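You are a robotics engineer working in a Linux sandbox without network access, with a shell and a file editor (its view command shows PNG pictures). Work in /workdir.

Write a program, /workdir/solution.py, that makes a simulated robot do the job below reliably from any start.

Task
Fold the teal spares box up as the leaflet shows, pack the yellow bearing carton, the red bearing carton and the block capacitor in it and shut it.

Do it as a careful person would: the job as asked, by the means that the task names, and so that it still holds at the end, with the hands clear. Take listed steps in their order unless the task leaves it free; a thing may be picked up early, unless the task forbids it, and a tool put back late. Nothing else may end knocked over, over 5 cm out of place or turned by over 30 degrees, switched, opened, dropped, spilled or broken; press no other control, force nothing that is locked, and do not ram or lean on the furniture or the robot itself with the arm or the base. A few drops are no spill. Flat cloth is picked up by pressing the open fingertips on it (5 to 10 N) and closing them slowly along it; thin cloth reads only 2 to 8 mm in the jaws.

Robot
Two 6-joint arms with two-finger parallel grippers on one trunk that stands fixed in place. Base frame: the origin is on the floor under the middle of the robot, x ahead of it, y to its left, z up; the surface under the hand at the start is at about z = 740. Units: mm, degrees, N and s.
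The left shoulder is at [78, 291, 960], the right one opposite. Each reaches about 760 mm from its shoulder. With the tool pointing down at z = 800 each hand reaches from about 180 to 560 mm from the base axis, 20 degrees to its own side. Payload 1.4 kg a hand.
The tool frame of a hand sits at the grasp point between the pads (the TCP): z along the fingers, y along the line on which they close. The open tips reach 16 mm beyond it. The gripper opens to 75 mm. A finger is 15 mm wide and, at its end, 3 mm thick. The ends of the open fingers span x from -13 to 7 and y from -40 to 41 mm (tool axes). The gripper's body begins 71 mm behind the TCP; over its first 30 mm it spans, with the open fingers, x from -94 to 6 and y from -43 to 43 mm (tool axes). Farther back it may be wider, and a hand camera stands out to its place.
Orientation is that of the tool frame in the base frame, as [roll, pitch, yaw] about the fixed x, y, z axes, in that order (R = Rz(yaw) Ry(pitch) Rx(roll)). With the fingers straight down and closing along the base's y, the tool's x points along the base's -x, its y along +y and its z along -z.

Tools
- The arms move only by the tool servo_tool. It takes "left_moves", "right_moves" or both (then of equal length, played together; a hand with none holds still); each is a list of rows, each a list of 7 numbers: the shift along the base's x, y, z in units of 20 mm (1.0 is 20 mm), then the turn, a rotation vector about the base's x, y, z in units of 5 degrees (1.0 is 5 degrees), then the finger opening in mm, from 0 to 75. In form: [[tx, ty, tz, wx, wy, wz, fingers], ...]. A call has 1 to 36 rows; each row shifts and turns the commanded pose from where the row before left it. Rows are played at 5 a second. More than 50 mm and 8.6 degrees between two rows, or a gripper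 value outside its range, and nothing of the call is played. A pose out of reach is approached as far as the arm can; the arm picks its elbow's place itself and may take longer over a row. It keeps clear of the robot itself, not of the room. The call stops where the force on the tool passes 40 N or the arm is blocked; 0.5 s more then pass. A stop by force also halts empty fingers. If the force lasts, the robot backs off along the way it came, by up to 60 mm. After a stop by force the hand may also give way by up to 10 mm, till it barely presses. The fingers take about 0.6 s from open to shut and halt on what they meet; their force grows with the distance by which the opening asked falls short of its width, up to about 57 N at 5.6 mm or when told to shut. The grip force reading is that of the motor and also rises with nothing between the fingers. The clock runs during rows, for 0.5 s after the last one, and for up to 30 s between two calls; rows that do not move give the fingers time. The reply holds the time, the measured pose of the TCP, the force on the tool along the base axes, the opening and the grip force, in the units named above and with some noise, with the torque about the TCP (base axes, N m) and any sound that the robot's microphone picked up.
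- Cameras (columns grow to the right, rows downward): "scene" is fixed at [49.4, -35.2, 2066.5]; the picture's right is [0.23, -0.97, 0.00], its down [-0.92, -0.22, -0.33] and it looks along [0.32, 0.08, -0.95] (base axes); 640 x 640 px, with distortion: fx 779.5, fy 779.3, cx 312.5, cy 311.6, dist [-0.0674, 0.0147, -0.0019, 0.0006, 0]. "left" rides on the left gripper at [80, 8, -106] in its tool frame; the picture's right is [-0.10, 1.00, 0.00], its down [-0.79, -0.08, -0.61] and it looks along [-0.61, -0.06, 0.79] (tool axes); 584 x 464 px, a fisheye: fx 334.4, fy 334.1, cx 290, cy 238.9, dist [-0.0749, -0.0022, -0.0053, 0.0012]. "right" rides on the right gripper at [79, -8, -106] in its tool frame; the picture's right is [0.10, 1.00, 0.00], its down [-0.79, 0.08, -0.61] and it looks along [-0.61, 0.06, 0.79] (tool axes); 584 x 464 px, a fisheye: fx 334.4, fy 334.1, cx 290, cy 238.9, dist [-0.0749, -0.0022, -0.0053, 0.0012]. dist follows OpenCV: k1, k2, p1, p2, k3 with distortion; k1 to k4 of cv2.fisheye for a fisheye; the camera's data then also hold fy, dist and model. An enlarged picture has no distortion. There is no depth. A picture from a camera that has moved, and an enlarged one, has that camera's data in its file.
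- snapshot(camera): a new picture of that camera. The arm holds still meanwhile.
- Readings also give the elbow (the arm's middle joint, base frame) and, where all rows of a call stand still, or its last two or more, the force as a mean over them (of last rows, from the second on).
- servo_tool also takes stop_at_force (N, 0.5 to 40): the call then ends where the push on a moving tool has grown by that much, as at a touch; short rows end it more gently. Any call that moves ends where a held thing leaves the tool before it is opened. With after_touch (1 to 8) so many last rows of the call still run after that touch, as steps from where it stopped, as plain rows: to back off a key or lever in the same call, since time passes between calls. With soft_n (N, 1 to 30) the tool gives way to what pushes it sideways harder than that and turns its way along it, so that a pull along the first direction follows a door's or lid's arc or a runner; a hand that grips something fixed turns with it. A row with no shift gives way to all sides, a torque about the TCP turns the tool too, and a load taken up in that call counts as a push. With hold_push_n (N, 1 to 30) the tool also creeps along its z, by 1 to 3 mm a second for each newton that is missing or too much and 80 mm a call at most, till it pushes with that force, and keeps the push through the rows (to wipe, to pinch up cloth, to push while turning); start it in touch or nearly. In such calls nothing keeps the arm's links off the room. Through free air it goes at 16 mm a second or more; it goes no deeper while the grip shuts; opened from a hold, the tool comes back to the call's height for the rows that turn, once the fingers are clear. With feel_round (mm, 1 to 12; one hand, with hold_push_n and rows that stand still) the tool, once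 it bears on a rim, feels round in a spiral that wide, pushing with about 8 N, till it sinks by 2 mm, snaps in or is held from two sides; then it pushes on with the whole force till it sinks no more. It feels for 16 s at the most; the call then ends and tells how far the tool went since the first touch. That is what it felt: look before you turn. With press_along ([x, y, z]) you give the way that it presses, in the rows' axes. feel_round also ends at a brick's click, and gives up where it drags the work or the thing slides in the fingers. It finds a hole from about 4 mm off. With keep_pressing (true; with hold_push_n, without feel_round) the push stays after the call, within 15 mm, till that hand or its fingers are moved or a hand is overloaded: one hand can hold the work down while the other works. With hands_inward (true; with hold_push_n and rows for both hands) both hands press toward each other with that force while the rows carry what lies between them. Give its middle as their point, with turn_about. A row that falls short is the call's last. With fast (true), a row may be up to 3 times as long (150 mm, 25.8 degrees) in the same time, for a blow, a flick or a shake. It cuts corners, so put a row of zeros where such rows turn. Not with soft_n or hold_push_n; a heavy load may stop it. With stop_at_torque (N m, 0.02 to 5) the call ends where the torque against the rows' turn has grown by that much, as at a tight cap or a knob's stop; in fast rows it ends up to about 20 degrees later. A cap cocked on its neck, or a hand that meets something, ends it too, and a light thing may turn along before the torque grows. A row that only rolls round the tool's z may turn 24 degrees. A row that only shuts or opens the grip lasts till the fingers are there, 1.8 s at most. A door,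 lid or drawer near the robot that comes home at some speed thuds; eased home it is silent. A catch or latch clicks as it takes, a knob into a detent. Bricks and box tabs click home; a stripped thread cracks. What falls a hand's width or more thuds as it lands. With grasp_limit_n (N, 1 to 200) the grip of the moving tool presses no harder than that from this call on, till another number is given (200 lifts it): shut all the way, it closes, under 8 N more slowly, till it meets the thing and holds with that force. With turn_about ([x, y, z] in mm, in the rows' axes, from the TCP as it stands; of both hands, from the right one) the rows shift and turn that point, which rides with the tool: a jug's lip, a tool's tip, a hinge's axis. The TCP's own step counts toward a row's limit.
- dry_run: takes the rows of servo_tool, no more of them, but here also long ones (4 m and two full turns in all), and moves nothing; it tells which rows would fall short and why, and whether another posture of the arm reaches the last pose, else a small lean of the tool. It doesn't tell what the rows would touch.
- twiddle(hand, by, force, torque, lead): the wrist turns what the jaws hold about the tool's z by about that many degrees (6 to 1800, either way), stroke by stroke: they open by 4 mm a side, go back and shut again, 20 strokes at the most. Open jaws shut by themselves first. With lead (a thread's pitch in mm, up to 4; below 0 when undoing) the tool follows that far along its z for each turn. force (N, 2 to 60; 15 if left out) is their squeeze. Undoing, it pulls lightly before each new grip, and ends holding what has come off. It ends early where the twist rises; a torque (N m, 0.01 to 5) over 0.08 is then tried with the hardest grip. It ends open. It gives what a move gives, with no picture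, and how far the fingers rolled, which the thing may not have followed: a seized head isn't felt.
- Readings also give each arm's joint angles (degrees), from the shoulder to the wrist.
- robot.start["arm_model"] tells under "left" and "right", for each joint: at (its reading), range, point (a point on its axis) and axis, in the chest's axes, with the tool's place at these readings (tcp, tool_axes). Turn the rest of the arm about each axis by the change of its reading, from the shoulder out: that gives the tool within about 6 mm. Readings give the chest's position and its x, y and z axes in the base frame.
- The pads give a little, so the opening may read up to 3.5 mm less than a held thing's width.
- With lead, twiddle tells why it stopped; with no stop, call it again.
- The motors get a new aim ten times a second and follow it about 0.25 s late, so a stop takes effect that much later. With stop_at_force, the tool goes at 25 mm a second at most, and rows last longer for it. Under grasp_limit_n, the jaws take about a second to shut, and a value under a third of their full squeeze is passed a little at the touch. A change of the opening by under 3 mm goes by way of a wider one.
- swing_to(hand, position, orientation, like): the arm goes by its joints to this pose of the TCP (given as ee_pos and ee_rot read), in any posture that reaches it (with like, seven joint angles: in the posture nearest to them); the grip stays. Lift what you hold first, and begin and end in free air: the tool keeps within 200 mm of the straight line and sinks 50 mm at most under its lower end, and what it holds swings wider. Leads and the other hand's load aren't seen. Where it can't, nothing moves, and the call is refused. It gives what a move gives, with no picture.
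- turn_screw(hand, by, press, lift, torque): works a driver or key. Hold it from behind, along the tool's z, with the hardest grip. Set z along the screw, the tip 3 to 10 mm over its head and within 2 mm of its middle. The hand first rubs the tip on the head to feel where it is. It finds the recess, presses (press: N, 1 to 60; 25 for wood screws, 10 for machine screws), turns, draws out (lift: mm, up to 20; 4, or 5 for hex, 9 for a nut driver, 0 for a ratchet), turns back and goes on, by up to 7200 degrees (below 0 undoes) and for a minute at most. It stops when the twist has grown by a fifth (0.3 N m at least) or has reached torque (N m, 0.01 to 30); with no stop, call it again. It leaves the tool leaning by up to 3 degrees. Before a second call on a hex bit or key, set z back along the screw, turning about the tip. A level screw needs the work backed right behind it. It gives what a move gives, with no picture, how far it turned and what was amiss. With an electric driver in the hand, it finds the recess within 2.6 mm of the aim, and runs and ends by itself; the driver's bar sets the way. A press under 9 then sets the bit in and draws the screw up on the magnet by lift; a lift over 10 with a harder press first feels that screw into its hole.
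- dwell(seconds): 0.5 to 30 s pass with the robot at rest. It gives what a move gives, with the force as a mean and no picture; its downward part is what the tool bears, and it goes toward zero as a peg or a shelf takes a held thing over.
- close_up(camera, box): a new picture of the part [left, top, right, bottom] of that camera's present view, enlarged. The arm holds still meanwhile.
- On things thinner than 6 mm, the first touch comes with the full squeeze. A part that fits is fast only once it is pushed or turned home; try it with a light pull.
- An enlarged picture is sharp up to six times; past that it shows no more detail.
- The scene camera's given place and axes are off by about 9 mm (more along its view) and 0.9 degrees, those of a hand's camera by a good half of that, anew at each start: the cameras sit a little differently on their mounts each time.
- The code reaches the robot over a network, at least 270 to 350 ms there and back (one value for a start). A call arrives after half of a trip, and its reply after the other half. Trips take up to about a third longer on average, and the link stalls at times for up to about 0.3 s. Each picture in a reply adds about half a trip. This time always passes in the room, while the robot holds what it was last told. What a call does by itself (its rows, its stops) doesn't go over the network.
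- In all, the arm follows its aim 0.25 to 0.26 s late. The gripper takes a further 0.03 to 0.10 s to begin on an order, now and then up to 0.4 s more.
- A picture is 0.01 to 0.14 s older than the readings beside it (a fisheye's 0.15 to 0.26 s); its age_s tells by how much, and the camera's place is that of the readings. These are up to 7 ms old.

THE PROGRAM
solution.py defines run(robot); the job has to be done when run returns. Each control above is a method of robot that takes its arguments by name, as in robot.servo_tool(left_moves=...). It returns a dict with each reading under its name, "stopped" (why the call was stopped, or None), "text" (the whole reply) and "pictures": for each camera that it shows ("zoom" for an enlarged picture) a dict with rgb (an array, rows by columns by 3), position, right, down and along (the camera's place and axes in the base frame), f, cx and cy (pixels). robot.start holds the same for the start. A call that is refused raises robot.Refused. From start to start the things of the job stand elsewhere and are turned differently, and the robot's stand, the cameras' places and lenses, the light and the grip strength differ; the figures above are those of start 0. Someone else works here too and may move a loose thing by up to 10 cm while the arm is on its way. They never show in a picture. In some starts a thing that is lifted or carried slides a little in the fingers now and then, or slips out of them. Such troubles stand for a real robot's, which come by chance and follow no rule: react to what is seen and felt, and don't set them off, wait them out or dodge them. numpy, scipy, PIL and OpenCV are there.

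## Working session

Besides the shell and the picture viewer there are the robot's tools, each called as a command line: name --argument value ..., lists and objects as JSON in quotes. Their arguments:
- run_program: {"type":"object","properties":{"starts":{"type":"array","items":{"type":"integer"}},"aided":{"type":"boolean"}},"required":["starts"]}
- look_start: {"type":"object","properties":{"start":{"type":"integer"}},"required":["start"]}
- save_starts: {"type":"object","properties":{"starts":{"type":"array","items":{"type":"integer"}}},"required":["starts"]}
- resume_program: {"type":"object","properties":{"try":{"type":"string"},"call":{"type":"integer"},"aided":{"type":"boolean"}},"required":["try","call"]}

Start 0 reads:
time: 0.0
left_ee_pos: [295.3, 157.9, 996.2]
left_ee_rot: [-180.0, 0.3, 179.8]
left_ft_force: [0.3, 0.8, 1.0]
left_wrist_torque: [0.03, 0.02, 0.02]
left_width: 75.0
left_finger_force: 0.1
left_joint angles: [27.1, 8.8, 0.0, 91.3, 79.6, 90.2, 26.9]
left_elbow: [113.4, 270.6, 1219.5]
right_ee_pos: [317.9, -106.2, 952.4]
right_ee_rot: [-179.9, 0.5, 180.0]
right_ft_force: [0.6, -0.1, 0.5]
right_wrist_torque: [-0.03, 0.03, 0.02]
right_width: 74.8
right_finger_force: 0.0
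right_joint angles: [32.9, 19.0, 0.0, 88.5, 72.1, 90.4, 32.8]
right_elbow: [148.7, -244.0, 1209.9]
chest position: [-0.0, -0.1, 960.0]
chest axes: [[1.0, -0.0004, 0.0], [0.0004, 1.0, 0.0], [0.0, 0.0, 1.0]]
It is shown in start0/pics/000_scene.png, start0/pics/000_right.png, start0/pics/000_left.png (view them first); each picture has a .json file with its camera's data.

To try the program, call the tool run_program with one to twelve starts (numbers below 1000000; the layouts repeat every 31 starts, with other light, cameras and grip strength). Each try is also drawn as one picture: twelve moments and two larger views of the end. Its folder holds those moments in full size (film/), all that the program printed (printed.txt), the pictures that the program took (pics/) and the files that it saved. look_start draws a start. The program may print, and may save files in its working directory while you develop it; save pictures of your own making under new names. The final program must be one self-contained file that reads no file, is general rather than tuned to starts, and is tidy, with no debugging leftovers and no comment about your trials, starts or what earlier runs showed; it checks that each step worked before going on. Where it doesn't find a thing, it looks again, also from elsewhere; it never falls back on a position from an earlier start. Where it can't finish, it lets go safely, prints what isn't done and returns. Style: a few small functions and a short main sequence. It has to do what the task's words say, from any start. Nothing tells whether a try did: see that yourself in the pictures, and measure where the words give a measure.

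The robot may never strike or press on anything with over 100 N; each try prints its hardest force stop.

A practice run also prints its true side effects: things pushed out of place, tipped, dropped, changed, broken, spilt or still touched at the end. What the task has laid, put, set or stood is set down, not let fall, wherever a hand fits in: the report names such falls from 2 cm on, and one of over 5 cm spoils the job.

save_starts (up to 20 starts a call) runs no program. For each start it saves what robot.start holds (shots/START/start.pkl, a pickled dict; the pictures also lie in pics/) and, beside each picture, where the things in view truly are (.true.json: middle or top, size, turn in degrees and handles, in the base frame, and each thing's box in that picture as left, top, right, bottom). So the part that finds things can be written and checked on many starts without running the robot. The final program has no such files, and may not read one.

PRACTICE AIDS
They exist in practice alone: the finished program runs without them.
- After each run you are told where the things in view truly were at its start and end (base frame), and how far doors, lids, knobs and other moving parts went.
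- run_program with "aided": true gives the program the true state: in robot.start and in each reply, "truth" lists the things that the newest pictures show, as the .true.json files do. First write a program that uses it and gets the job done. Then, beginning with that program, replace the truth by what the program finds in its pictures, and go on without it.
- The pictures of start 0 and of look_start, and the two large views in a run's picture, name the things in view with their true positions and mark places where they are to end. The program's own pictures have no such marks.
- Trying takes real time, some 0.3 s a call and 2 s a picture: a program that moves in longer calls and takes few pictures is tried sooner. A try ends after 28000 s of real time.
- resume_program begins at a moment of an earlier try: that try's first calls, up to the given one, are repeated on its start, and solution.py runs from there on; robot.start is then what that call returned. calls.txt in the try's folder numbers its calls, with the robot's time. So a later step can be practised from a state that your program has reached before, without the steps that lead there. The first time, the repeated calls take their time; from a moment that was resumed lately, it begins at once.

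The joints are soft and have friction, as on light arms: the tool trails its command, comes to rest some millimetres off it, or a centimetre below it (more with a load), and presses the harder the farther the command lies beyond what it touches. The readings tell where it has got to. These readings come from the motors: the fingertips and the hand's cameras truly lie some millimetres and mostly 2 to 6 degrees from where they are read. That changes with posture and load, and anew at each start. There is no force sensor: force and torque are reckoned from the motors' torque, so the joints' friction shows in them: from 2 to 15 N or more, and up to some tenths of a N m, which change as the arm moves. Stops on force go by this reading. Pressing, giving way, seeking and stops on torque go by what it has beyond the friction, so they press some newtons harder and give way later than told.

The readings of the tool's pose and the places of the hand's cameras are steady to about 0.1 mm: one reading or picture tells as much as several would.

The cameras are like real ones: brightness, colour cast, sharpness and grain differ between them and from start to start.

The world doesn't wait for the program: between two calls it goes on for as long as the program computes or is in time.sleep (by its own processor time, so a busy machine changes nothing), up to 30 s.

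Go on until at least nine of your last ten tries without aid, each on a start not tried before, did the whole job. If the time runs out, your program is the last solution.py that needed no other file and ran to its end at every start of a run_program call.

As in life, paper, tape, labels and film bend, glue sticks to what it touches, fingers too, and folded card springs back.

```bash
cd /workdir; ls -laR . | head -50; for f in start0/pics/*.json; do echo $f; cat $f; echo; done; nproc; free -g; python3 -c "import cv2, scipy, numpy; print(cv2.__version__, scipy.__version__, numpy.__version__)"; pip list 2>/dev/null
```

```text
.:
total 16
drwxr-xr-x  4 agent agent 4096 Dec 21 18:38 .
drwxr-xr-x 22 root  root  4096 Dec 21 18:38 ..
drwxr-xr-x  2 agent agent 4096 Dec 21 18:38 pics
drwxr-xr-x  3 agent agent 4096 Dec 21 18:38 start0

./pics:
total 8
drwxr-xr-x 2 agent agent 4096 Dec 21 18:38 .
drwxr-xr-x 4 agent agent 4096 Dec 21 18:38 ..

./start0:
total 12
drwxr-xr-x 3 agent agent 4096 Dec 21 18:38 .
drwxr-xr-x 4 agent agent 4096 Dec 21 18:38 ..
drwxr-xr-x 2 agent agent 4096 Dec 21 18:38 pics

./start0/pics:
total 1188
drwxr-xr-x 2 agent agent   4096 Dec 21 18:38 .
drwxr-xr-x 3 agent agent   4096 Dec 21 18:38 ..
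-rw-r--r-- 1 agent agent    275 Jan  1  1970 000_left.json
-rw-r--r-- 1 agent agent 333675 Jan  1  1970 000_left.png
-rw-r--r-- 1 agent agent    271 Jan  1  1970 000_right.json
-rw-r--r-- 1 agent agent 322515 Jan  1  1970 000_right.png
-rw-r--r-- 1 agent agent    274 Jan  1  1970 000_scene.json
-rw-r--r-- 1 agent agent 534689 Jan  1  1970 000_scene.png
start0/pics/000_left.json
{"position": [216.2, 164.6, 1101.8], "right": [0.0986, 0.9952, 0.0004], "down": [0.7828, -0.0779, 0.6173], "along": [0.6143, -0.0605, -0.7867], "f": 334.4, "cx": 290.0, "cy": 238.9, "fy": 334.1, "dist": [-0.0749, -0.0022, -0.0053, 0.0012], "model": "fisheye", "age_s": 0.199}
start0/pics/000_right.json
{"position": [237.7, -114.0, 1057.1], "right": [-0.1, 0.995, -0.0039], "down": [0.7814, 0.0809, 0.6187], "along": [0.616, 0.0587, -0.7855], "f": 334.4, "cx": 290.0, "cy": 238.9, "fy": 334.1, "dist": [-0.0749, -0.0022, -0.0053, 0.0012], "model": "fisheye", "age_s": 0.222}
start0/pics/000_scene.json
{"position": [49.4, -35.2, 2066.5], "right": [0.2333, -0.9724, 0.0], "down": [-0.9195, -0.2207, -0.3252], "along": [0.3163, 0.0759, -0.9456], "f": 779.5, "cx": 312.5, "cy": 311.6, "fy": 779.3, "dist": [-0.0674, 0.0147, -0.0019, 0.0006, 0], "model": "radial", "age_s": 0.094}
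2
               total        used        free      shared  buff/cache   available
Mem:               3           0           3           0           0           3
Swap:              0           0           0
4.12.0 1.16.1 2.3.5
```

View /workdir/start0/pics/000_scene.png

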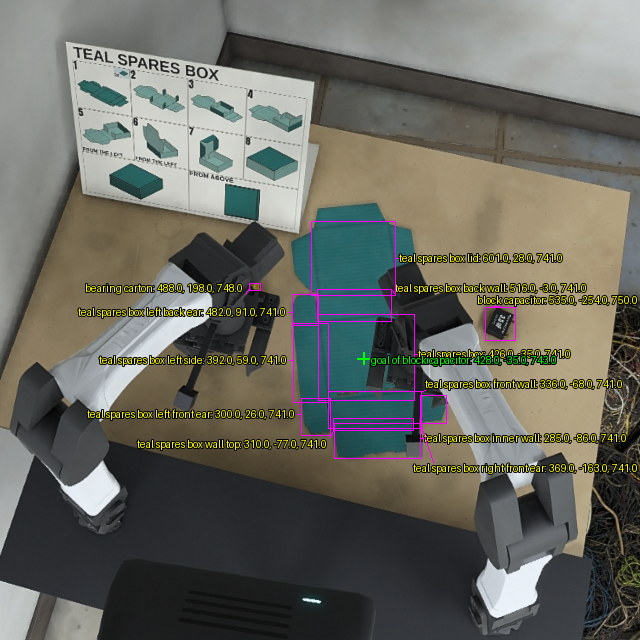

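View /workdir/start0/pics/000_right.png

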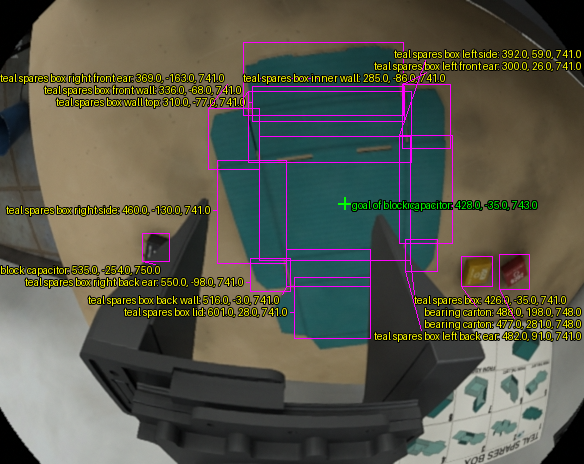

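View /workdir/start0/pics/000_left.png

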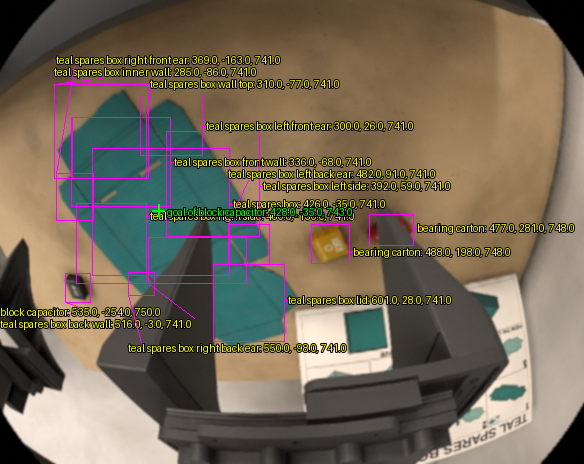

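save_starts --starts '[0,1,2,3,4,5,6,7,8,9,10,11,12,13,14,15]'

```text
shots/0: start.pkl, pics/000_scene.true.json, pics/000_right.true.json, pics/000_left.true.json
shots/1: start.pkl, pics/000_scene.true.json, pics/000_right.true.json, pics/000_left.true.json
shots/2: start.pkl, pics/000_scene.true.json, pics/000_right.true.json, pics/000_left.true.json
shots/3: start.pkl, pics/000_scene.true.json, pics/000_right.true.json, pics/000_left.true.json
shots/4: start.pkl, pics/000_scene.true.json, pics/000_right.true.json, pics/000_left.true.json
shots/5: start.pkl, pics/000_scene.true.json, pics/000_right.true.json, pics/000_left.true.json
shots/6: start.pkl, pics/000_scene.true.json, pics/000_right.true.json, pics/000_left.true.json
shots/7: start.pkl, pics/000_scene.true.json, pics/000_right.true.json, pics/000_left.true.json
shots/8: start.pkl, pics/000_scene.true.json, pics/000_right.true.json, pics/000_left.true.json
shots/9: start.pkl, pics/000_scene.true.json, pics/000_right.true.json, pics/000_left.true.json
shots/10: start.pkl, pics/000_scene.true.json, pics/000_right.true.json, pics/000_left.true.json
shots/11: start.pkl, pics/000_scene.true.json, pics/000_right.true.json, pics/000_left.true.json
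shots/12: start.pkl, pics/000_scene.true.json, pics/000_right.true.json, pics/000_left.true.json
shots/13: start.pkl, pics/000_scene.true.json, pics/000_right.true.json, pics/000_left.true.json
shots/14: start.pkl, pics/000_scene.true.json, pics/000_right.true.json, pics/000_left.true.json
shots/15: start.pkl, pics/000_scene.true.json, pics/000_right.true.json, pics/000_left.true.json
```

save_starts --starts '[16,17,18,19,20,21,22,23,24,25,26,27,28,29,30]'

```text
shots/16: start.pkl, pics/000_scene.true.json, pics/000_right.true.json, pics/000_left.true.json
shots/17: start.pkl, pics/000_scene.true.json, pics/000_right.true.json, pics/000_left.true.json
shots/18: start.pkl, pics/000_scene.true.json, pics/000_right.true.json, pics/000_left.true.json
shots/19: start.pkl, pics/000_scene.true.json, pics/000_right.true.json, pics/000_left.true.json
shots/20: start.pkl, pics/000_scene.true.json, pics/000_right.true.json, pics/000_left.true.json
shots/21: start.pkl, pics/000_scene.true.json, pics/000_right.true.json, pics/000_left.true.json
shots/22: start.pkl, pics/000_scene.true.json, pics/000_right.true.json, pics/000_left.true.json
shots/23: start.pkl, pics/000_scene.true.json, pics/000_right.true.json, pics/000_left.true.json
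shots/24: start.pkl, pics/000_scene.true.json, pics/000_right.true.json, pics/000_left.true.json
shots/25: start.pkl, pics/000_scene.true.json, pics/000_right.true.json, pics/000_left.true.json
shots/26: start.pkl, pics/000_scene.true.json, pics/000_right.true.json, pics/000_left.true.json
shots/27: start.pkl, pics/000_scene.true.json, pics/000_right.true.json, pics/000_left.true.json
shots/28: start.pkl, pics/000_scene.true.json, pics/000_right.true.json, pics/000_left.true.json
shots/29: start.pkl, pics/000_scene.true.json, pics/000_right.true.json, pics/000_left.true.json
shots/30: start.pkl, pics/000_scene.true.json, pics/000_right.true.json, pics/000_left.true.json
```

```bash
cd /workdir; ls shots/0 shots/0/pics; cat shots/0/pics/000_scene.true.json | head -c 5000; python3 -c "
import pickle
d=pickle.load(open('shots/0/start.pkl','rb'))
for k,v in d.items():
    if k=='pictures':
        for c,p in v.items(): print(c,{a:(b if a!='rgb' else b.shape) for a,b in p.items()})
    else: print(k,repr(v)[:2500])
"
```

```text
shots/0:
pics
start.pkl

shots/0/pics:
000_left.json
000_left.png
000_left.true.json
000_right.json
000_right.png
000_right.true.json
000_scene.json
000_scene.png
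000_scene.true.json
{"time_s": 0.0, "things": [{"name": "teal spares box", "centre": [426.0, -35.0, 741.0], "size": [153.0, 143.0, 3.0], "yaw": -70.0, "tilt": 0, "foot_top_z": [740.0, 743.0], "box": [318, 314, 414, 400]}, {"name": "bearing carton", "centre": [488.0, 198.0, 748.0], "size": [40.0, 40.0, 17.0], "yaw": -161.0, "tilt": 0, "foot_top_z": [740.0, 757.0], "box": [249, 283, 260, 290]}, {"name": "teal spares box inside", "top": [428.0, -35.0, 743.0], "size": [126.0, 106.0], "yaw": -70.0}, {"name": "bearing carton", "centre": [477.0, 281.0, 748.0], "size": [43.0, 43.0, 17.0], "yaw": 140.0, "tilt": 0, "foot_top_z": [740.0, 757.0]}, {"name": "block capacitor", "centre": [535.0, -254.0, 750.0], "size": [47.0, 40.0, 20.0], "yaw": 168.0, "tilt": 0, "foot_top_z": [740.0, 760.0], "box": [485, 307, 515, 340]}, {"name": "teal spares box wall top", "centre": [310.0, -77.0, 741.0], "moves": "turns", "axis": [-0.34, 0.94, 0.0], "pivot": [314.0, -76.0, 741.0], "now": -0.0, "shut_open": [90.0, 0.0], "box": [333, 418, 413, 430]}, {"name": "teal spares box inner wall", "centre": [285.0, -86.0, 741.0], "handles": [[270.0, -91.0, 741.0]], "moves": "turns", "axis": [-0.34, 0.94, 0.0], "pivot": [307.0, -78.0, 741.0], "now": 0.0, "shut_open": [90.0, 0.0], "box": [334, 423, 420, 458]}, {"name": "teal spares box front wall", "centre": [336.0, -68.0, 741.0], "moves": "turns", "axis": [-0.34, 0.94, 0.0], "pivot": [359.0, -60.0, 741.0], "now": -0.0, "shut_open": [90.0, 0.0], "box": [328, 391, 421, 428]}, {"name": "teal spares box right front ear", "centre": [369.0, -163.0, 741.0], "handles": [[346.0, -167.0, 741.0]], "moves": "turns", "axis": [-0.34, 0.94, 0.0], "pivot": [396.0, -154.0, 741.0], "now": -0.0, "shut_open": [90.0, 0.0], "box": [420, 395, 446, 423]}, {"name": "teal spares box left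 front ear", "centre": [300.0, 26.0, 741.0], "handles": [[282.0, 9.0, 741.0]], "moves": "turns", "axis": [-0.34, 0.94, 0.0], "pivot": [328.0, 37.0, 741.0], "now": -0.0, "shut_open": [90.0, 0.0], "box": [301, 398, 330, 435]}, {"name": "teal spares box right side", "centre": [460.0, -130.0, 741.0], "moves": "turns", "axis": [-0.94, -0.34, 0.0], "pivot": [452.0, -107.0, 741.0], "now": -0.0, "shut_open": [90.0, 0.0]}, {"name": "teal spares box left side", "centre": [392.0, 59.0, 741.0], "moves": "turns", "axis": [0.94, 0.34, 0.0], "pivot": [400.0, 37.0, 741.0], "now": -0.0, "shut_open": [90.0, 0.0], "box": [293, 323, 328, 402]}, {"name": "teal spares box back wall", "centre": [516.0, -3.0, 741.0], "moves": "turns", "axis": [0.34, -0.94, 0.0], "pivot": [494.0, -11.0, 741.0], "now": -0.0, "shut_open": [90.0, 0.0], "box": [317, 289, 391, 321]}, {"name": "teal spares box right back ear", "centre": [550.0, -98.0, 741.0], "handles": [[568.0, -87.0, 741.0]], "moves": "turns", "axis": [0.34, -0.94, 0.0], "pivot": [525.0, -107.0, 741.0], "now": 0.0, "shut_open": [90.0, 0.0]}, {"name": "teal spares box left back ear", "centre": [482.0, 91.0, 741.0], "handles": [[504.0, 89.0, 741.0]], "moves": "turns", "axis": [0.34, -0.94, 0.0], "pivot": [456.0, 83.0, 741.0], "now": 0.0, "shut_open": [90.0, 0.0], "box": [292, 294, 318, 325]}, {"name": "teal spares box lid", "centre": [601.0, 28.0, 741.0], "moves": "turns", "axis": [0.34, -0.94, 0.0], "pivot": [539.0, 5.0, 741.0], "now": 0.0, "shut_open": [90.0, 0.0], "box": [311, 221, 395, 295]}]}stopped None
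text 'time: 0.0\nleft_ee_pos: [295.3, 157.9, 996.2]\nleft_ee_rot: [-180.0, 0.3, 179.8]\nleft_ft_force: [0.3, 0.8, 1.0]\nleft_wrist_torque: [0.03, 0.02, 0.02]\nleft_width: 75.0\nleft_finger_force: 0.1\nleft_joint angles: [27.1, 8.8, 0.0, 91.3, 79.6, 90.2, 26.9]\nleft_elbow: [113.4, 270.6, 1219.5]\nright_ee_pos: [317.9, -106.2, 952.4]\nright_ee_rot: [-179.9, 0.5, 180.0]\nright_ft_force: [0.6, -0.1, 0.5]\nright_wrist_torque: [-0.03, 0.03, 0.02]\nright_width: 74.8\nright_finger_force: 0.0\nright_joint angles: [32.9, 19.0, 0.0, 88.5, 72.1, 90.4, 32.8]\nright_elbow: [148.7, -244.0, 1209.9]\nchest position: [-0.0, -0.1, 960.0]\nchest axes: [[1.0, -0.0004, 0.0], [0.0004, 1.0, 0.0], [0.0, 0.0, 1.0]]'
time 0.0
left_ee_pos [295.3, 157.9, 996.2]
left_ee_rot [-180.0, 0.3, 179.8]
left_ft_force [0.3, 0.8, 1.0]
left_wrist_torque [0.03, 0.02, 0.02]
left_width 75.0
left_finger_force 0.1
left_joint angles [27.1, 8.8, 0.0, 91.3, 79.6, 90.2, 26.9]
left_elbow [113.4, 270.6, 1219.5]
right_ee_pos [317.9, -106.2, 952.4]
right_ee_rot [-179.9, 0.5, 180.0]
right_ft_force [0.6, -0.1, 0.5]
right_wrist_torque [-0.03, 0.03, 0.02]
right_width 74.8
right_finger_force 0.0
right_joint angles [32.9, 19.0, 0.0, 88.5, 72.1, 90.4, 32.8]
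right_elbow [148.7, -244.0, 1209.9]
chest position [-0.0, -0.1, 960.0]
chest axes [[1.0, -0.0004, 0.0], [0.0004, 1.0, 0.0], [0.0, 0.0, 1.0]]
scene {'position': array([  49.4,  -35.2, 2066.5]), 'right': array([ 0.2333, -0.9724,  0.    ]), 'down': array([-0.9195, -0.2207, -0.3252]), 'along': array([ 0.3163,  0.0759, -0.9456]), 'f': 779.5, 'cx': 312.5, 'cy': 311.6, 'fy': 779.3, 'dist': array([-0.0674,  0.0147, -0.0019,  0.0006,  0.    ]), 'model': 'radial', 'age_s': 0.094, 'rgb': (640, 640, 3)}
right {'position': array([ 237.7, -114. , 1057.1]), 'right': array([-0.1   ,  0.995 , -0.0039]), 'down': array([0.7814, 0.0809, 0.6187]), 'along': array([ 0.616 ,  0.0587, -0.7855]), 'f': 334.4, 'cx': 290.0, 'cy': 238.9, 'fy': 334.1, 'dist': array([-0.0749, -0.0022, -0.0053,  0.0012]), 'model': 'fisheye', 'age_s': 0.222, 'rgb': (464, 584, 3)}
left {'position': array([ 216.2,  164.6, 1101.8]), 'right': array([9.860e-02, 9.952e-01, 4.000e-04]), 'down': array([ 0.7828, -0.0779,  0.6173]), 'along': array([ 0.6143, -0.0605, -0.7867]), 'f': 334.4, 'cx': 290.0, 'cy': 238.9, 'fy': 334.1, 'dist': array([-0.0749, -0.0022, -0.0053,  0.0012]), 'model': 'fisheye', 'age_s': 0.199, 'rgb': (464, 584, 3)}
arm_model {'left': {'at': [27.07, 8.81, 0.0, 91.33, 79.58, 90.2, 26.93], 'range': [[-148.0, 173.0], [-88.0, 118.0], [0.0, 0.0], [2.0, 175.0], [-88.0, 88.0], [2.0, 178.0], [-118.0, 118.0]], 'point': [[60.0, 300.0, -40.9], [77.8, 290.9, 0.0], [77.8, 290.9, 0.0], [113.8, 272.5, 260.9], [337.9, 157.9, 276.8], [373.4, 139.8, 203.0], [338.5, 157.8, 167.5]], 'axis': [[0.0, 0.0, -1.0], [0.4552, 0.8904, 0.0], [0.0, 0.0, 0.0], [0.4552, 0.8904, 0.0], [0.4552, 0.8904, 0.0], [0.8904, -0.4551, 0.0049], [-0.006, -0.0009, 1.0]], 'slides': [False, False, False, False, False, False, False], 'tcp': [295.3, 158.0, 36.3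], 'tool_axes': [[-1.0, 0.0024, -0.006], [0.0024, 1.0, 0.0009], [0.006, 0.0009, -1.0]]}, 'right': {'at': [32.88, 18.99, 0.0, 88.54, 72.13, 90.36, 32.83], 'range': [[-148.0, 173.0], [-88.0, 118.0], [0.0, 0.0], [2.0, 175.0], [-88.0, 88.0], [2.0, 178.0], [-118.0, 118.0]], 'point': [[60.0, -300.0, -40.9], [76.8, -289.1, 0.0], [76.8, -289.1, 0.0], [148.9, -242.5, 249.6], [360.3, -105.8, 233.0], [393.8, -84.2, 159.3], [361.0, -105.7, 123.7]], 'axis': [[0.0, 0.0, 1.0], [-0.5429, 0.8398, 0.0], [0.0, 0.0, 0.0], [-0.5429, 0.8398, 0.0], [-0.5429, 0.8398, 0.0], [-0.8398, -0.5429, -0.0058], [0.0083, -0.0021, -1.0]], 'slides': [False, False, False, False, False, False, False], 'tcp': [318.1, -106.0, -7.6], 'tool_axes': [[-1.0, -0.0009, -0.0083], [-0.0009, 1.0, -0.0021], [0.0083, -0.0021, -1.0]]}}
```

```bash
cd /workdir; mkdir -p tmp; cat > tmp/ov.py <<'E'
import json,pickle,numpy as np,cv2
for s in range(31):
    T={}
    L=[]
    for c in ['scene','left','right']:
        for t in json.load(open(f'shots/{s}/pics/000_{c}.true.json'))['things']:
            key=(t['name'],tuple(t.get('centre',t.get('top'))))
            if key not in T: T[key]=t
    b=[t for t in T.values() if t['name']=='teal spares box'][0]
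    out=f"{s:2d} box {b['centre']} {b['size']} {b['yaw']}"
    for t in T.values():
        if not t['name'].startswith('teal'):
            out+=f" | {t['name'][:6]} {[int(v) for v in t['centre'][:2]]} {[int(v) for v in t['size']]} {int(t['yaw'])}"
    print(out)
ims=[pickle.load(open(f'shots/{s}/start.pkl','rb'))['pictures']['scene']['rgb'] for s in range(12)]
ims=[cv2.resize(i,(480,480),interpolation=cv2.INTER_AREA) for i in ims]
cv2.imwrite('tmp/ov.png',np.vstack([np.hstack(ims[i*4:i*4+4]) for i in range(3)])[:,:,::-1])
E
python3 tmp/ov.py
```

```text
 0 box [426.0, -35.0, 741.0] [153.0, 143.0, 3.0] -70.0 | bearin [488, 198] [40, 40, 17] -161 | bearin [477, 281] [43, 43, 17] 140 | block  [535, -254] [47, 40, 20] 168
 1 box [337.0, -52.0, 741.0] [153.0, 143.0, 3.0] 176.0 | bearin [315, 234] [40, 40, 17] -95 | bearin [486, 214] [43, 43, 17] -85 | block  [556, -289] [47, 40, 20] -105
 2 box [372.0, -83.0, 741.0] [153.0, 143.0, 3.0] -165.0 | bearin [370, 264] [40, 40, 17] -143 | bearin [503, 168] [43, 43, 17] -81 | block  [595, -90] [47, 40, 20] 53
 3 box [350.0, -139.0, 741.0] [153.0, 143.0, 3.0] -38.0 | bearin [588, 133] [40, 40, 17] 49 | bearin [298, 204] [43, 43, 17] 45 | block  [705, -292] [47, 40, 20] -10
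 4 box [298.0, 12.0, 741.0] [153.0, 143.0, 3.0] -89.0 | bearin [424, 192] [40, 40, 17] 143 | bearin [545, 183] [43, 43, 17] 20 | block  [391, -162] [47, 40, 20] -67
 5 box [311.0, 77.0, 741.0] [153.0, 143.0, 3.0] -117.0 | bearin [379, 251] [40, 40, 17] 69 | bearin [510, 153] [43, 43, 17] -88 | block  [515, -318] [47, 40, 20] -54
 6 box [363.0, -48.0, 741.0] [153.0, 143.0, 3.0] -108.0 | bearin [486, 194] [40, 40, 17] -75 | bearin [450, 261] [43, 43, 17] -13 | block  [470, -304] [47, 40, 20] 48
 7 box [367.0, 101.0, 741.0] [153.0, 143.0, 3.0] -76.0 | bearin [366, 276] [40, 40, 17] 158 | bearin [508, 351] [43, 43, 17] 60 | block  [449, -144] [47, 40, 20] 140
 8 box [490.0, -126.0, 741.0] [153.0, 143.0, 3.0] 10.0 | bearin [505, 255] [40, 40, 17] 77 | bearin [604, 102] [43, 43, 17] 28 | block  [397, -317] [47, 40, 20] -80
 9 box [306.0, -44.0, 741.0] [153.0, 143.0, 3.0] -174.0 | bearin [220, 192] [40, 40, 17] -89 | bearin [538, 162] [43, 43, 17] 14 | block  [430, -473] [47, 40, 20] 19
10 box [460.0, 64.0, 741.0] [153.0, 143.0, 3.0] -154.0 | bearin [610, 295] [40, 40, 17] -73 | bearin [472, 277] [43, 43, 17] -136 | block  [399, -334] [47, 40, 20] -139
11 box [301.0, -67.0, 741.0] [153.0, 143.0, 3.0] -87.0 | bearin [217, 287] [40, 40, 17] -35 | bearin [518, 201] [43, 43, 17] 47 | block  [539, -318] [47, 40, 20] -1
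12 box [463.0, 41.0, 741.0] [153.0, 143.0, 3.0] -120.0 | bearin [507, 311] [40, 40, 17] 147 | bearin [501, 194] [43, 43, 17] -38 | block  [284, -86] [47, 40, 20] -68
13 box [425.0, -50.0, 741.0] [153.0, 143.0, 3.0] -100.0 | bearin [650, 260] [40, 40, 17] -152 | bearin [395, 227] [43, 43, 17] -174 | block  [459, -247] [47, 40, 20] -63
14 box [415.0, -161.0, 741.0] [153.0, 143.0, 3.0] -137.0 | bearin [527, 192] [40, 40, 17] -44 | bearin [427, 266] [43, 43, 17] 34 | block  [395, -395] [47, 40, 20] -140
15 box [472.0, -115.0, 741.0] [153.0, 143.0, 3.0] -109.0 | bearin [400, 142] [40, 40, 17] 14 | bearin [489, 52] [43, 43, 17] 81 | block  [240, -287] [47, 40, 20] -129
16 box [327.0, -21.0, 741.0] [153.0, 143.0, 3.0] -102.0 | bearin [244, 212] [40, 40, 17] 69 | bearin [434, 222] [43, 43, 17] 39 | block  [376, -274] [47, 40, 20] 95
17 box [419.0, -137.0, 741.0] [153.0, 143.0, 3.0] -111.0 | bearin [489, 119] [40, 40, 17] 22 | bearin [559, 155] [43, 43, 17] -96 | block  [615, -359] [47, 40, 20] -142
18 box [343.0, -24.0, 741.0] [153.0, 143.0, 3.0] 166.0 | bearin [475, 174] [40, 40, 17] -21 | bearin [595, 101] [43, 43, 17] 10 | block  [723, -255] [47, 40, 20] 32
19 box [427.0, -17.0, 741.0] [153.0, 143.0, 3.0] -36.0 | bearin [607, 349] [40, 40, 17] -123 | bearin [432, 289] [43, 43, 17] 74 | block  [571, -164] [47, 40, 20] 87
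20 box [403.0, -59.0, 741.0] [153.0, 143.0, 3.0] 139.0 | bearin [419, 452] [40, 40, 17] -101 | bearin [552, 269] [43, 43, 17] 132 | block  [418, -336] [47, 40, 20] 151
21 box [295.0, 31.0, 741.0] [153.0, 143.0, 3.0] -78.0 | bearin [273, 284] [40, 40, 17] 56 | bearin [428, 211] [43, 43, 17] -165 | block  [531, -145] [47, 40, 20] -129
22 box [483.0, 2.0, 741.0] [153.0, 143.0, 3.0] -157.0 | bearin [335, 324] [40, 40, 17] 118 | bearin [542, 443] [43, 43, 17] -41 | block  [280, -210] [47, 40, 20] 137
23 box [467.0, -171.0, 741.0] [153.0, 143.0, 3.0] -85.0 | bearin [292, 84] [40, 40, 17] -123 | bearin [400, 79] [43, 43, 17] -147 | block  [462, -390] [47, 40, 20] 5
24 box [338.0, 85.0, 741.0] [153.0, 143.0, 3.0] -98.0 | bearin [390, 416] [40, 40, 17] 99 | bearin [352, 239] [43, 43, 17] 27 | block  [492, -229] [47, 40, 20] -54
25 box [415.0, 31.0, 741.0] [153.0, 143.0, 3.0] -110.0 | bearin [606, 188] [40, 40, 17] 129 | bearin [510, 224] [43, 43, 17] -103 | block  [733, -196] [47, 40, 20] 12
26 box [324.0, -62.0, 741.0] [153.0, 143.0, 3.0] -88.0 | bearin [445, 252] [40, 40, 17] 147 | bearin [433, 146] [43, 43, 17] 50 | block  [558, -224] [47, 40, 20] 92
27 box [382.0, -102.0, 741.0] [153.0, 143.0, 3.0] 172.0 | bearin [483, 325] [40, 40, 17] 52 | bearin [498, 165] [43, 43, 17] -72 | block  [584, -357] [47, 40, 20] -26
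28 box [424.0, -132.0, 741.0] [153.0, 143.0, 3.0] -16.0 | bearin [466, 344] [40, 40, 17] 117 | bearin [370, 194] [43, 43, 17] 135 | block  [573, -312] [47, 40, 20] 177
29 box [498.0, -47.0, 741.0] [153.0, 143.0, 3.0] -142.0 | bearin [275, -6] [40, 40, 17] -45 | bearin [483, 138] [43, 43, 17] 117 | block  [421, -384] [47, 40, 20] -158
30 box [319.0, -86.0, 741.0] [153.0, 143.0, 3.0] -103.0 | bearin [411, 148] [40, 40, 17] -113 | bearin [548, 320] [43, 43, 17] 16 | block  [657, -267] [47, 40, 20] 81
```

View /workdir/tmp/ov.png

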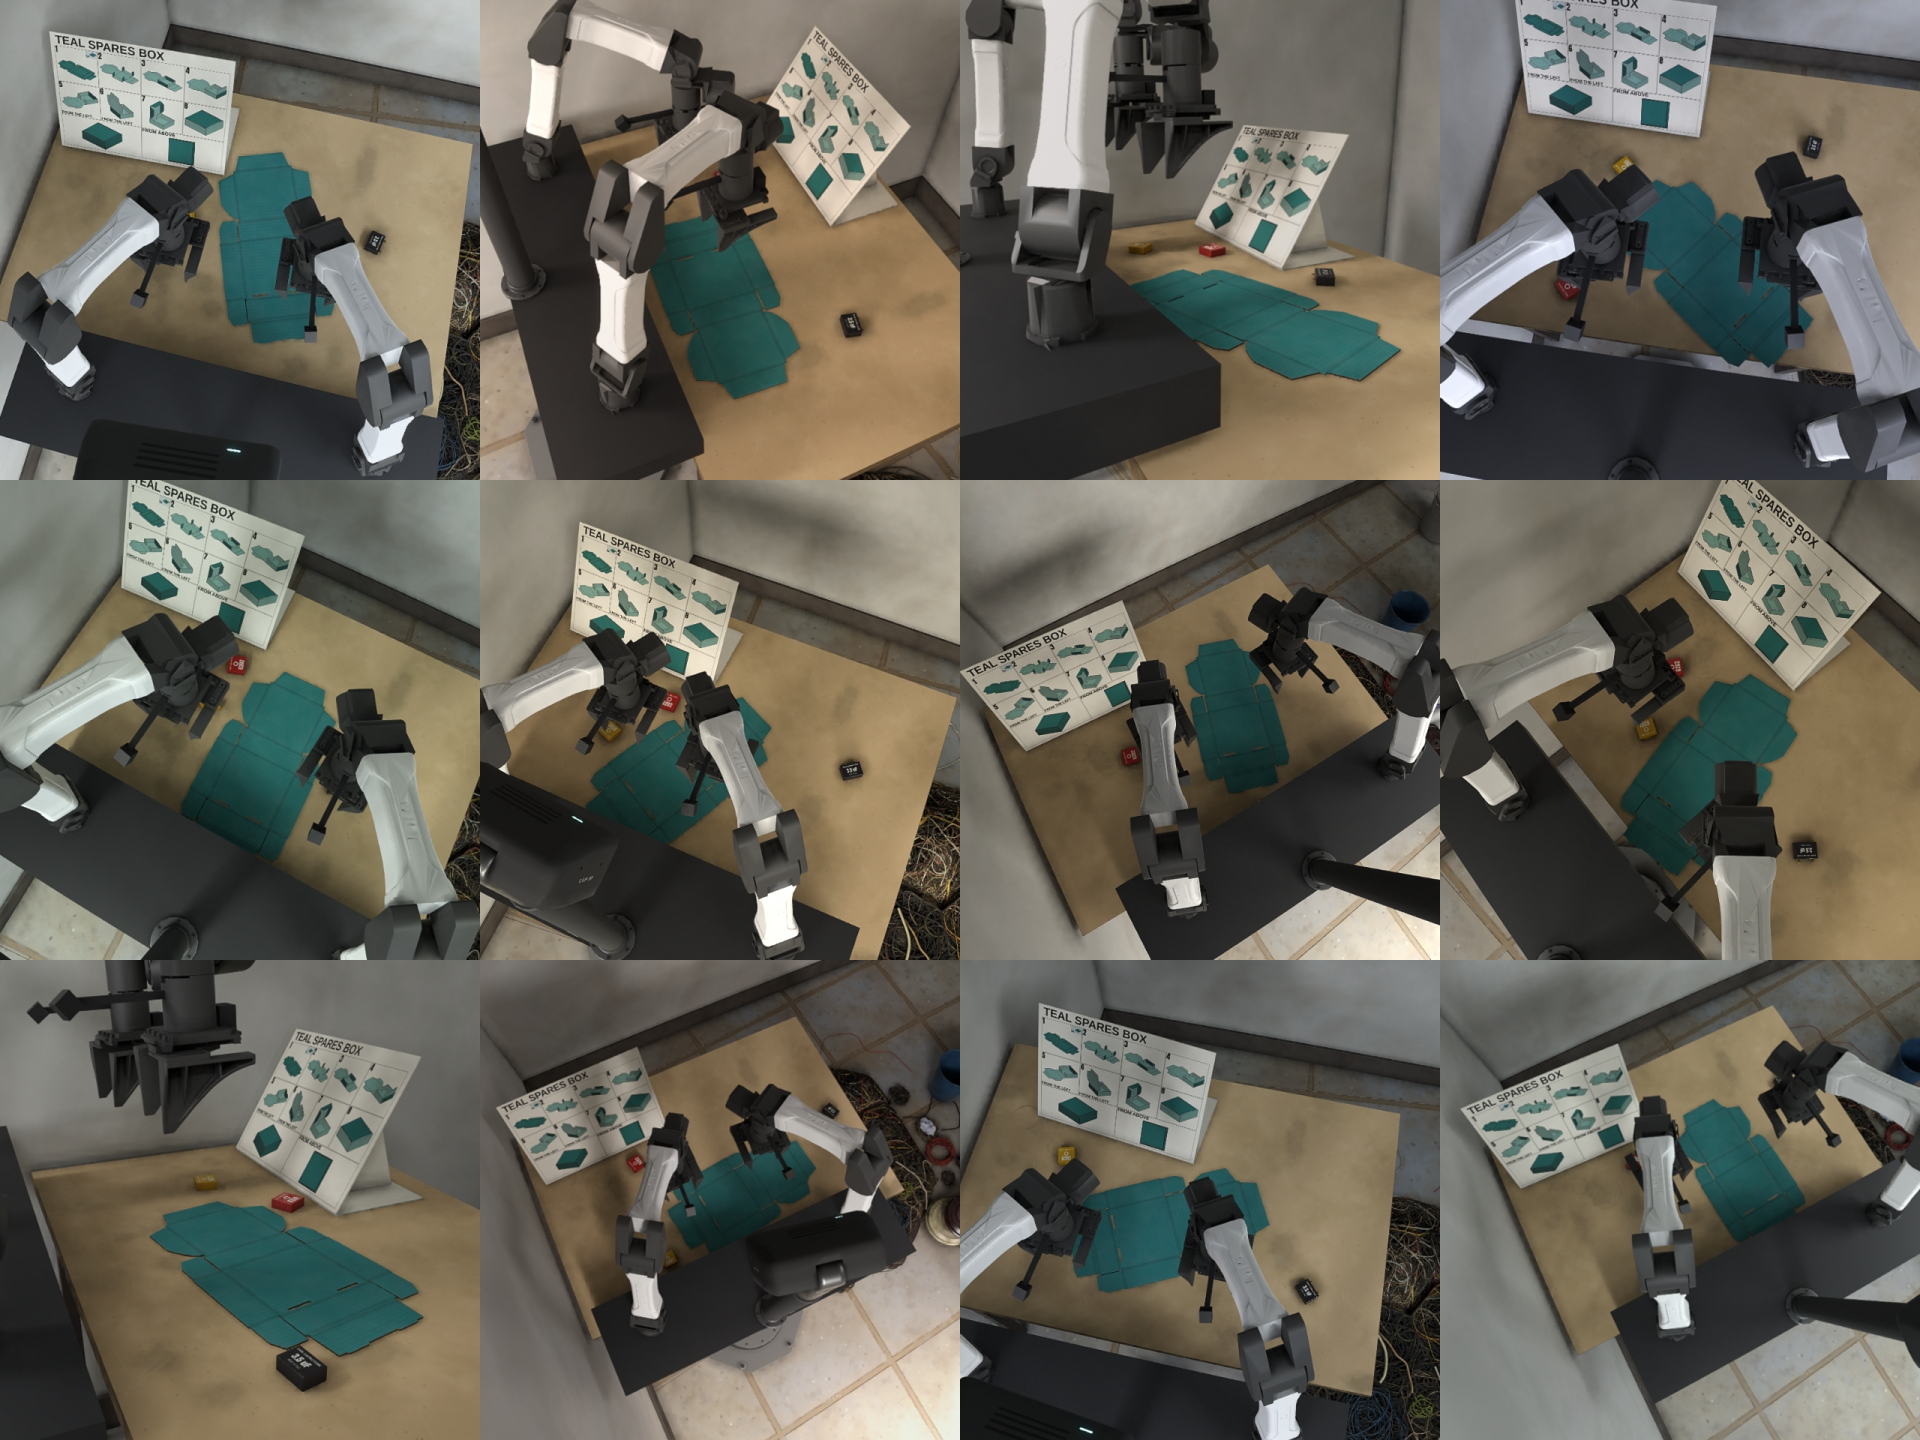

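```bash
cd /workdir; cat > solution.py <<'E'
import numpy as np, cv2
def run(robot):
    for b in [[60,35,195,150],[180,50,325,165],[65,110,200,215],[175,115,320,235]]:
        r=robot.close_up(camera='scene',box=b)
    r=robot.servo_tool(left_moves=[[0,2,0.5,0,0,0,75]]*4,right_moves=[[0,-2,1,0,0,0,75]]*4)
    print(r['text'])
    print(r.keys(), r['pictures'].keys())
    r=robot.close_up(camera='scene',box=[260,190,480,470])
    print({k:v for k,v in r['pictures']['zoom'].items() if k!='rgb'}, r['pictures']['zoom']['rgb'].shape)
    r=robot.close_up(camera='scene',box=[280,340,460,470])
    r=robot.close_up(camera='scene',box=[280,195,440,330])
    print(robot.start.keys())
    print(robot.start['truth'])
    print([a for a in dir(robot) if not a.startswith('_')])
E
```

```text
(no output)
```

run_program --starts '[0]' --aided true

```text
start 0: the program ran to its end; ended at 6 s after 8 calls; force stops 0; side effects: none; picture: runs/003_start0/film.png
truly, at the start (base frame, mm): teal spares box middle [426.0, -35.0, 741.0], turned -70.0 degrees; bearing carton middle [488.0, 198.0, 748.0], turned -161.0 degrees; teal spares box inside top [428.0, -35.0, 743.0], turned -70.0 degrees; bearing carton middle [477.0, 281.0, 748.0], turned 140.0 degrees; block capacitor middle [535.0, -254.0, 750.0], turned 168.0 degrees; teal spares box wall top middle [310.0, -77.0, 741.0], turned to -0.0 degrees (shut 90.0, open 0.0); teal spares box inner wall middle [285.0, -86.0, 741.0], turned to 0.0 degrees (shut 90.0, open 0.0); teal spares box front wall middle [336.0, -68.0, 741.0], turned to -0.0 degrees (shut 90.0, open 0.0); teal spares box right front ear middle [369.0, -163.0, 741.0], turned to -0.0 degrees (shut 90.0, open 0.0); teal spares box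 left front ear middle [300.0, 26.0, 741.0], turned to -0.0 degrees (shut 90.0, open 0.0); teal spares box right side middle [460.0, -130.0, 741.0], turned to -0.0 degrees (shut 90.0, open 0.0); teal spares box left side middle [392.0, 59.0, 741.0], turned to -0.0 degrees (shut 90.0, open 0.0); teal spares box back wall middle [516.0, -3.0, 741.0], turned to -0.0 degrees (shut 90.0, open 0.0); teal spares box right back ear middle [550.0, -98.0, 741.0], turned to 0.0 degrees (shut 90.0, open 0.0); teal spares box left back ear middle [482.0, 91.0, 741.0], turned to 0.0 degrees (shut 90.0, open 0.0); teal spares box lid middle [601.0, 28.0, 741.0], turned to 0.0 degrees (shut 90.0, open 0.0)
truly, at the end (base frame, mm): teal spares box middle [426.0, -35.0, 741.0], turned -70.0 degrees; bearing carton middle [488.0, 198.0, 748.0], turned -161.0 degrees; teal spares box inside top [428.0, -35.0, 743.0], turned -70.0 degrees; bearing carton middle [477.0, 281.0, 748.0], turned 140.0 degrees; block capacitor middle [535.0, -254.0, 750.0], turned 168.0 degrees; teal spares box right front ear middle [369.0, -163.0, 741.0], turned to -0.0 degrees (shut 90.0, open 0.0); teal spares box inner wall middle [285.0, -86.0, 741.0], turned to 0.0 degrees (shut 90.0, open 0.0); teal spares box wall top middle [310.0, -77.0, 741.0], turned to -0.0 degrees (shut 90.0, open 0.0); teal spares box right side middle [460.0, -130.0, 741.0], turned to -0.0 degrees (shut 90.0, open 0.0); teal spares box front wall middle [336.0, -68.0, 741.0], turned to -0.0 degrees (shut 90.0, open 0.0); teal spares box left side middle [392.0, 59.0, 741.0], turned to -0.0 degrees (shut 90.0, open 0.0); teal spares box right back ear middle [550.0, -98.0, 741.0], turned to 0.0 degrees (shut 90.0, open 0.0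); teal spares box left front ear middle [300.0, 26.0, 741.0], turned to -0.0 degrees (shut 90.0, open 0.0); teal spares box left back ear middle [482.0, 91.0, 741.0], turned to 0.0 degrees (shut 90.0, open 0.0); teal spares box back wall middle [516.0, -3.0, 741.0], turned to -0.0 degrees (shut 90.0, open 0.0)
truly, parts that move: teal spares box wall top turns from 90 (shut) to 0 (open) degrees: -0 at the start, -0 to -0 on the way, -0 at the end; teal spares box inner wall turns from 90 (shut) to 0 (open) degrees: 0 at the start, 0 to 0 on the way, 0 at the end; teal spares box front wall turns from 90 (shut) to 0 (open) degrees: -0 at the start, -0 to -0 on the way, -0 at the end; teal spares box right front ear turns from 90 (shut) to 0 (open) degrees: -0 at the start, -0 to -0 on the way, -0 at the end; teal spares box left front ear turns from 90 (shut) to 0 (open) degrees: -0 at the start, -0 to -0 on the way, -0 at the end; teal spares box right side turns from 90 (shut) to 0 (open) degrees: -0 at the start, -0 to -0 on the way, -0 at the end; teal spares box left side turns from 90 (shut) to 0 (open) degrees: -0 at the start, -0 to -0 on the way, -0 at the end; teal spares box back wall turns from 90 (shut) to 0 (open) degrees: -0 at the start, -0 to -0 on the way, -0 at the end
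43.0, 17.0], 'yaw': 140.0, 'tilt': 0, 'foot_top_z': [740.0, 757.0]}, {'name': 'block capacitor', 'centre': [535.0, -254.0, 750.0], 'size': [47.0, 40.0, 20.0], 'yaw': 168.0, 'tilt': 0, 'foot_top_z': [740.0, 760.0]}, {'name': 'teal spares box wall top', 'centre': [310.0, -77.0, 741.0], 'moves': 'turns', 'axis': [-0.34, 0.94, 0.0], 'pivot': [314.0, -76.0, 741.0], 'now': -0.0, 'shut_open': [90.0, 0.0]}, {'name': 'teal spares box inner wall', 'centre': [285.0, -86.0, 741.0], 'handles': [[270.0, -91.0, 741.0]], 'moves': 'turns', 'axis': [-0.34, 0.94, 0.0], 'pivot': [307.0, -78.0, 741.0], 'now': 0.0, 'shut_open': [90.0, 0.0]}, {'name': 'teal spares box front wall', 'centre': [336.0, -68.0, 741.0], 'moves': 'turns', 'axis': [-0.34, 0.94, 0.0], 'pivot': [359.0, -60.0, 741.0], 'now': -0.0, 'shut_open': [90.0, 0.0]}, {'name': 'teal spares box right front ear', 'centre': [369.0, -163.0, 741.0], 'handles': [[346.0, -167.0, 741.0]], 'moves': 'turns', 'axis': [-0.34, 0.94, 0.0], 'pivot': [396.0, -154.0, 741.0], 'now': -0.0, 'shut_open': [90.0, 0.0]}, {'name': 'teal spares box left front ear', 'centre': [300.0, 26.0, 741.0], 'handles': [[282.0, 9.0, 741.0]], 'moves': 'turns', 'axis': [-0.34, 0.94, 0.0], 'pivot': [328.0, 37.0, 741.0], 'now': -0.0, 'shut_open': [90.0, 0.0]}, {'name': 'teal spares box right side', 'centre': [460.0, -130.0, 741.0], 'moves': 'turns', 'axis': [-0.94, -0.34, 0.0], 'pivot': [452.0, -107.0, 741.0], 'now': -0.0, 'shut_open': [90.0, 0.0]}, {'name': 'teal spares box left side', 'centre': [392.0, 59.0, 741.0], 'moves': 'turns', 'axis': [0.94, 0.34, 0.0], 'pivot': [400.0, 37.0, 741.0], 'now': -0.0, 'shut_open': [90.0, 0.0]}, {'name': 'teal spares box back wall', 'centre': [516.0, -3.0, 741.0], 'moves': 'turns', 'axis': [0.34, -0.94, 0.0], 'pivot': [494.0, -11.0, 741.0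], 'now': -0.0, 'shut_open': [90.0, 0.0]}, {'name': 'teal spares box right back ear', 'centre': [550.0, -98.0, 741.0], 'handles': [[568.0, -87.0, 741.0]], 'moves': 'turns', 'axis': [0.34, -0.94, 0.0], 'pivot': [525.0, -107.0, 741.0], 'now': 0.0, 'shut_open': [90.0, 0.0]}, {'name': 'teal spares box left back ear', 'centre': [482.0, 91.0, 741.0], 'handles': [[504.0, 89.0, 741.0]], 'moves': 'turns', 'axis': [0.34, -0.94, 0.0], 'pivot': [456.0, 83.0, 741.0], 'now': 0.0, 'shut_open': [90.0, 0.0]}, {'name': 'teal spares box lid', 'centre': [601.0, 28.0, 741.0], 'moves': 'turns', 'axis': [0.34, -0.94, 0.0], 'pivot': [539.0, 5.0, 741.0], 'now': 0.0, 'shut_open': [90.0, 0.0]}]
['Refused', 'start']
```

```bash
cd /workdir; ls runs/* runs/003_start0/pics runs/003_start0/film; cat runs/003_start0/calls.txt; head -c 2500 runs/003_start0/printed.txt; python3 -c "
import cv2,glob,numpy as np
f=sorted(glob.glob('runs/003_start0/pics/*zoom*.png'))
ims=[cv2.imread(x) for x in f]
print([i.shape for i in ims])
ims=[cv2.resize(i,(800,660)) for i in ims[:4]]
cv2.imwrite('tmp/a.png',np.vstack([np.hstack(ims[:2]),np.hstack(ims[2:4])]))
"
```

```text
runs/003_start0:
calls.txt
film
film.png
pics
printed.txt
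solution.py

runs/003_start0/film:
00_0s.png
01_0s.png
02_0s.png
03_6s.png
04_6s.png
05_6s.png
06_6s.png
07_6s.png
08_6s.png
09_6s.png
10_6s.png
11_6s.png

runs/003_start0/pics:
000_left.json
000_left.png
000_right.json
000_right.png
000_scene.json
000_scene.png
001_zoom.json
001_zoom.png
002_zoom.json
002_zoom.png
003_zoom.json
003_zoom.png
004_zoom.json
004_zoom.png
006_zoom.json
006_zoom.png
007_zoom.json
007_zoom.png
008_zoom.json
008_zoom.png
1 0.3 s close_up
2 0.8 s close_up
3 1.4 s close_up
4 1.9 s close_up
5 3.8 s servo_tool
6 4.1 s close_up
7 4.7 s close_up
8 5.2 s close_up
time: 3.8
left_ee_pos: [296.6, 317.2, 1034.0]
left_ee_rot: [179.3, 0.4, 179.9]
left_ft_force: [2.7, -0.3, 2.5]
left_wrist_torque: [0.12, -0.05, 0.11]
left_width: 75.0
left_finger_force: 0.0
left_joint angles: [-3.1, 2.7, 0.0, 89.4, 87.4, 90.7, -3.2]
left_elbow: [94.9, 301.1, 1221.6]
right_ee_pos: [322.3, -267.6, 1028.5]
right_ee_rot: [-179.4, 0.1, 179.9]
right_ft_force: [-0.8, 0.4, -3.5]
right_wrist_torque: [-0.07, -0.1, -0.07]
right_width: 74.8
right_finger_force: 0.1
right_joint angles: [6.4, 8.8, 0.0, 84.0, 87.2, 90.6, 6.5]
right_elbow: [119.0, -295.2, 1221.2]
left joints allow a turn about the tool's z of: [90.0, -90.0]
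right joints allow a turn about the tool's z of: [110.0, -130.0]
chest position: [-0.0, -0.1, 960.0]
chest axes: [[1.0, 0.0, 0.0], [0.0, 1.0, 0.0], [0.0, 0.0, 1.0]]
dict_keys(['stopped', 'text', 'time', 'left_ee_pos', 'left_ee_rot', 'left_ft_force', 'left_wrist_torque', 'left_width', 'left_finger_force', 'left_joint angles', 'left_elbow', 'right_ee_pos', 'right_ee_rot', 'right_ft_force', 'right_wrist_torque', 'right_width', 'right_finger_force', 'right_joint angles', 'right_elbow', "left joints allow a turn about the tool's z of", "right joints allow a turn about the tool's z of", 'chest position', 'chest axes', 'truth', 'pictures']) dict_keys([])
{'position': array([  49.4,  -35.2, 2066.5]), 'right': array([ 0.2333, -0.9724,  0.    ]), 'down': array([-0.9195, -0.2207, -0.3252]), 'along': array([ 0.3163,  0.0759, -0.9456]), 'f': 1772.2, 'cx': 188.2, 'cy': 277.2, 'age_s': 0.09} (640, 640, 3)
dict_keys(['stopped', 'text', 'time', 'left_ee_pos', 'left_ee_rot', 'left_ft_force', 'left_wrist_torque', 'left_width', 'left_finger_force', 'left_joint angles', 'left_elbow', 'right_ee_pos', 'right_ee_rot', 'right_ft_force', 'right_wrist_torque', 'right_width', 'right_finger_force', 'right_joint angles', 'right_elbow', 'chest position', 'chest axes', 'truth', 'pictures', 'arm_model'])
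[{'name': 'teal spares box', 'centre': [426.0, -35.0, 741.0], 'size': [153.0, 143.0, 3.0], 'yaw': -70.0, 'tilt': 0, 'foot_top_z': [740.0, 743.0]}, {'name': 'bearing carton', 'centre': [488.0, 198.0, 748.0], 'size': [40.0, 40.0, 17.0], 'yaw': -161.0, 'tilt': 0, 'foot_top_z': [740.0, 757.0]}, {'name': 'teal spares box inside', 'top': [428.0, -35.0, 743.0], 'size': [126.0, 106.0], 'yaw': -70.0}, {'name': 'bearing carton', 'centre': [477.0, 281.0, 748.0], 'size': [43.0, 43.0, 17.0], 'yaw': 140.0, 'tilt': 0, 'foot_top_z': [740.0, 757.0]}, {'name': 'block capacitor', 'centre[(640, 640, 3), (640, 640, 3), (640, 640, 3), (640, 640, 3), (640, 640, 3), (640, 640, 3), (640, 640, 3)]
```

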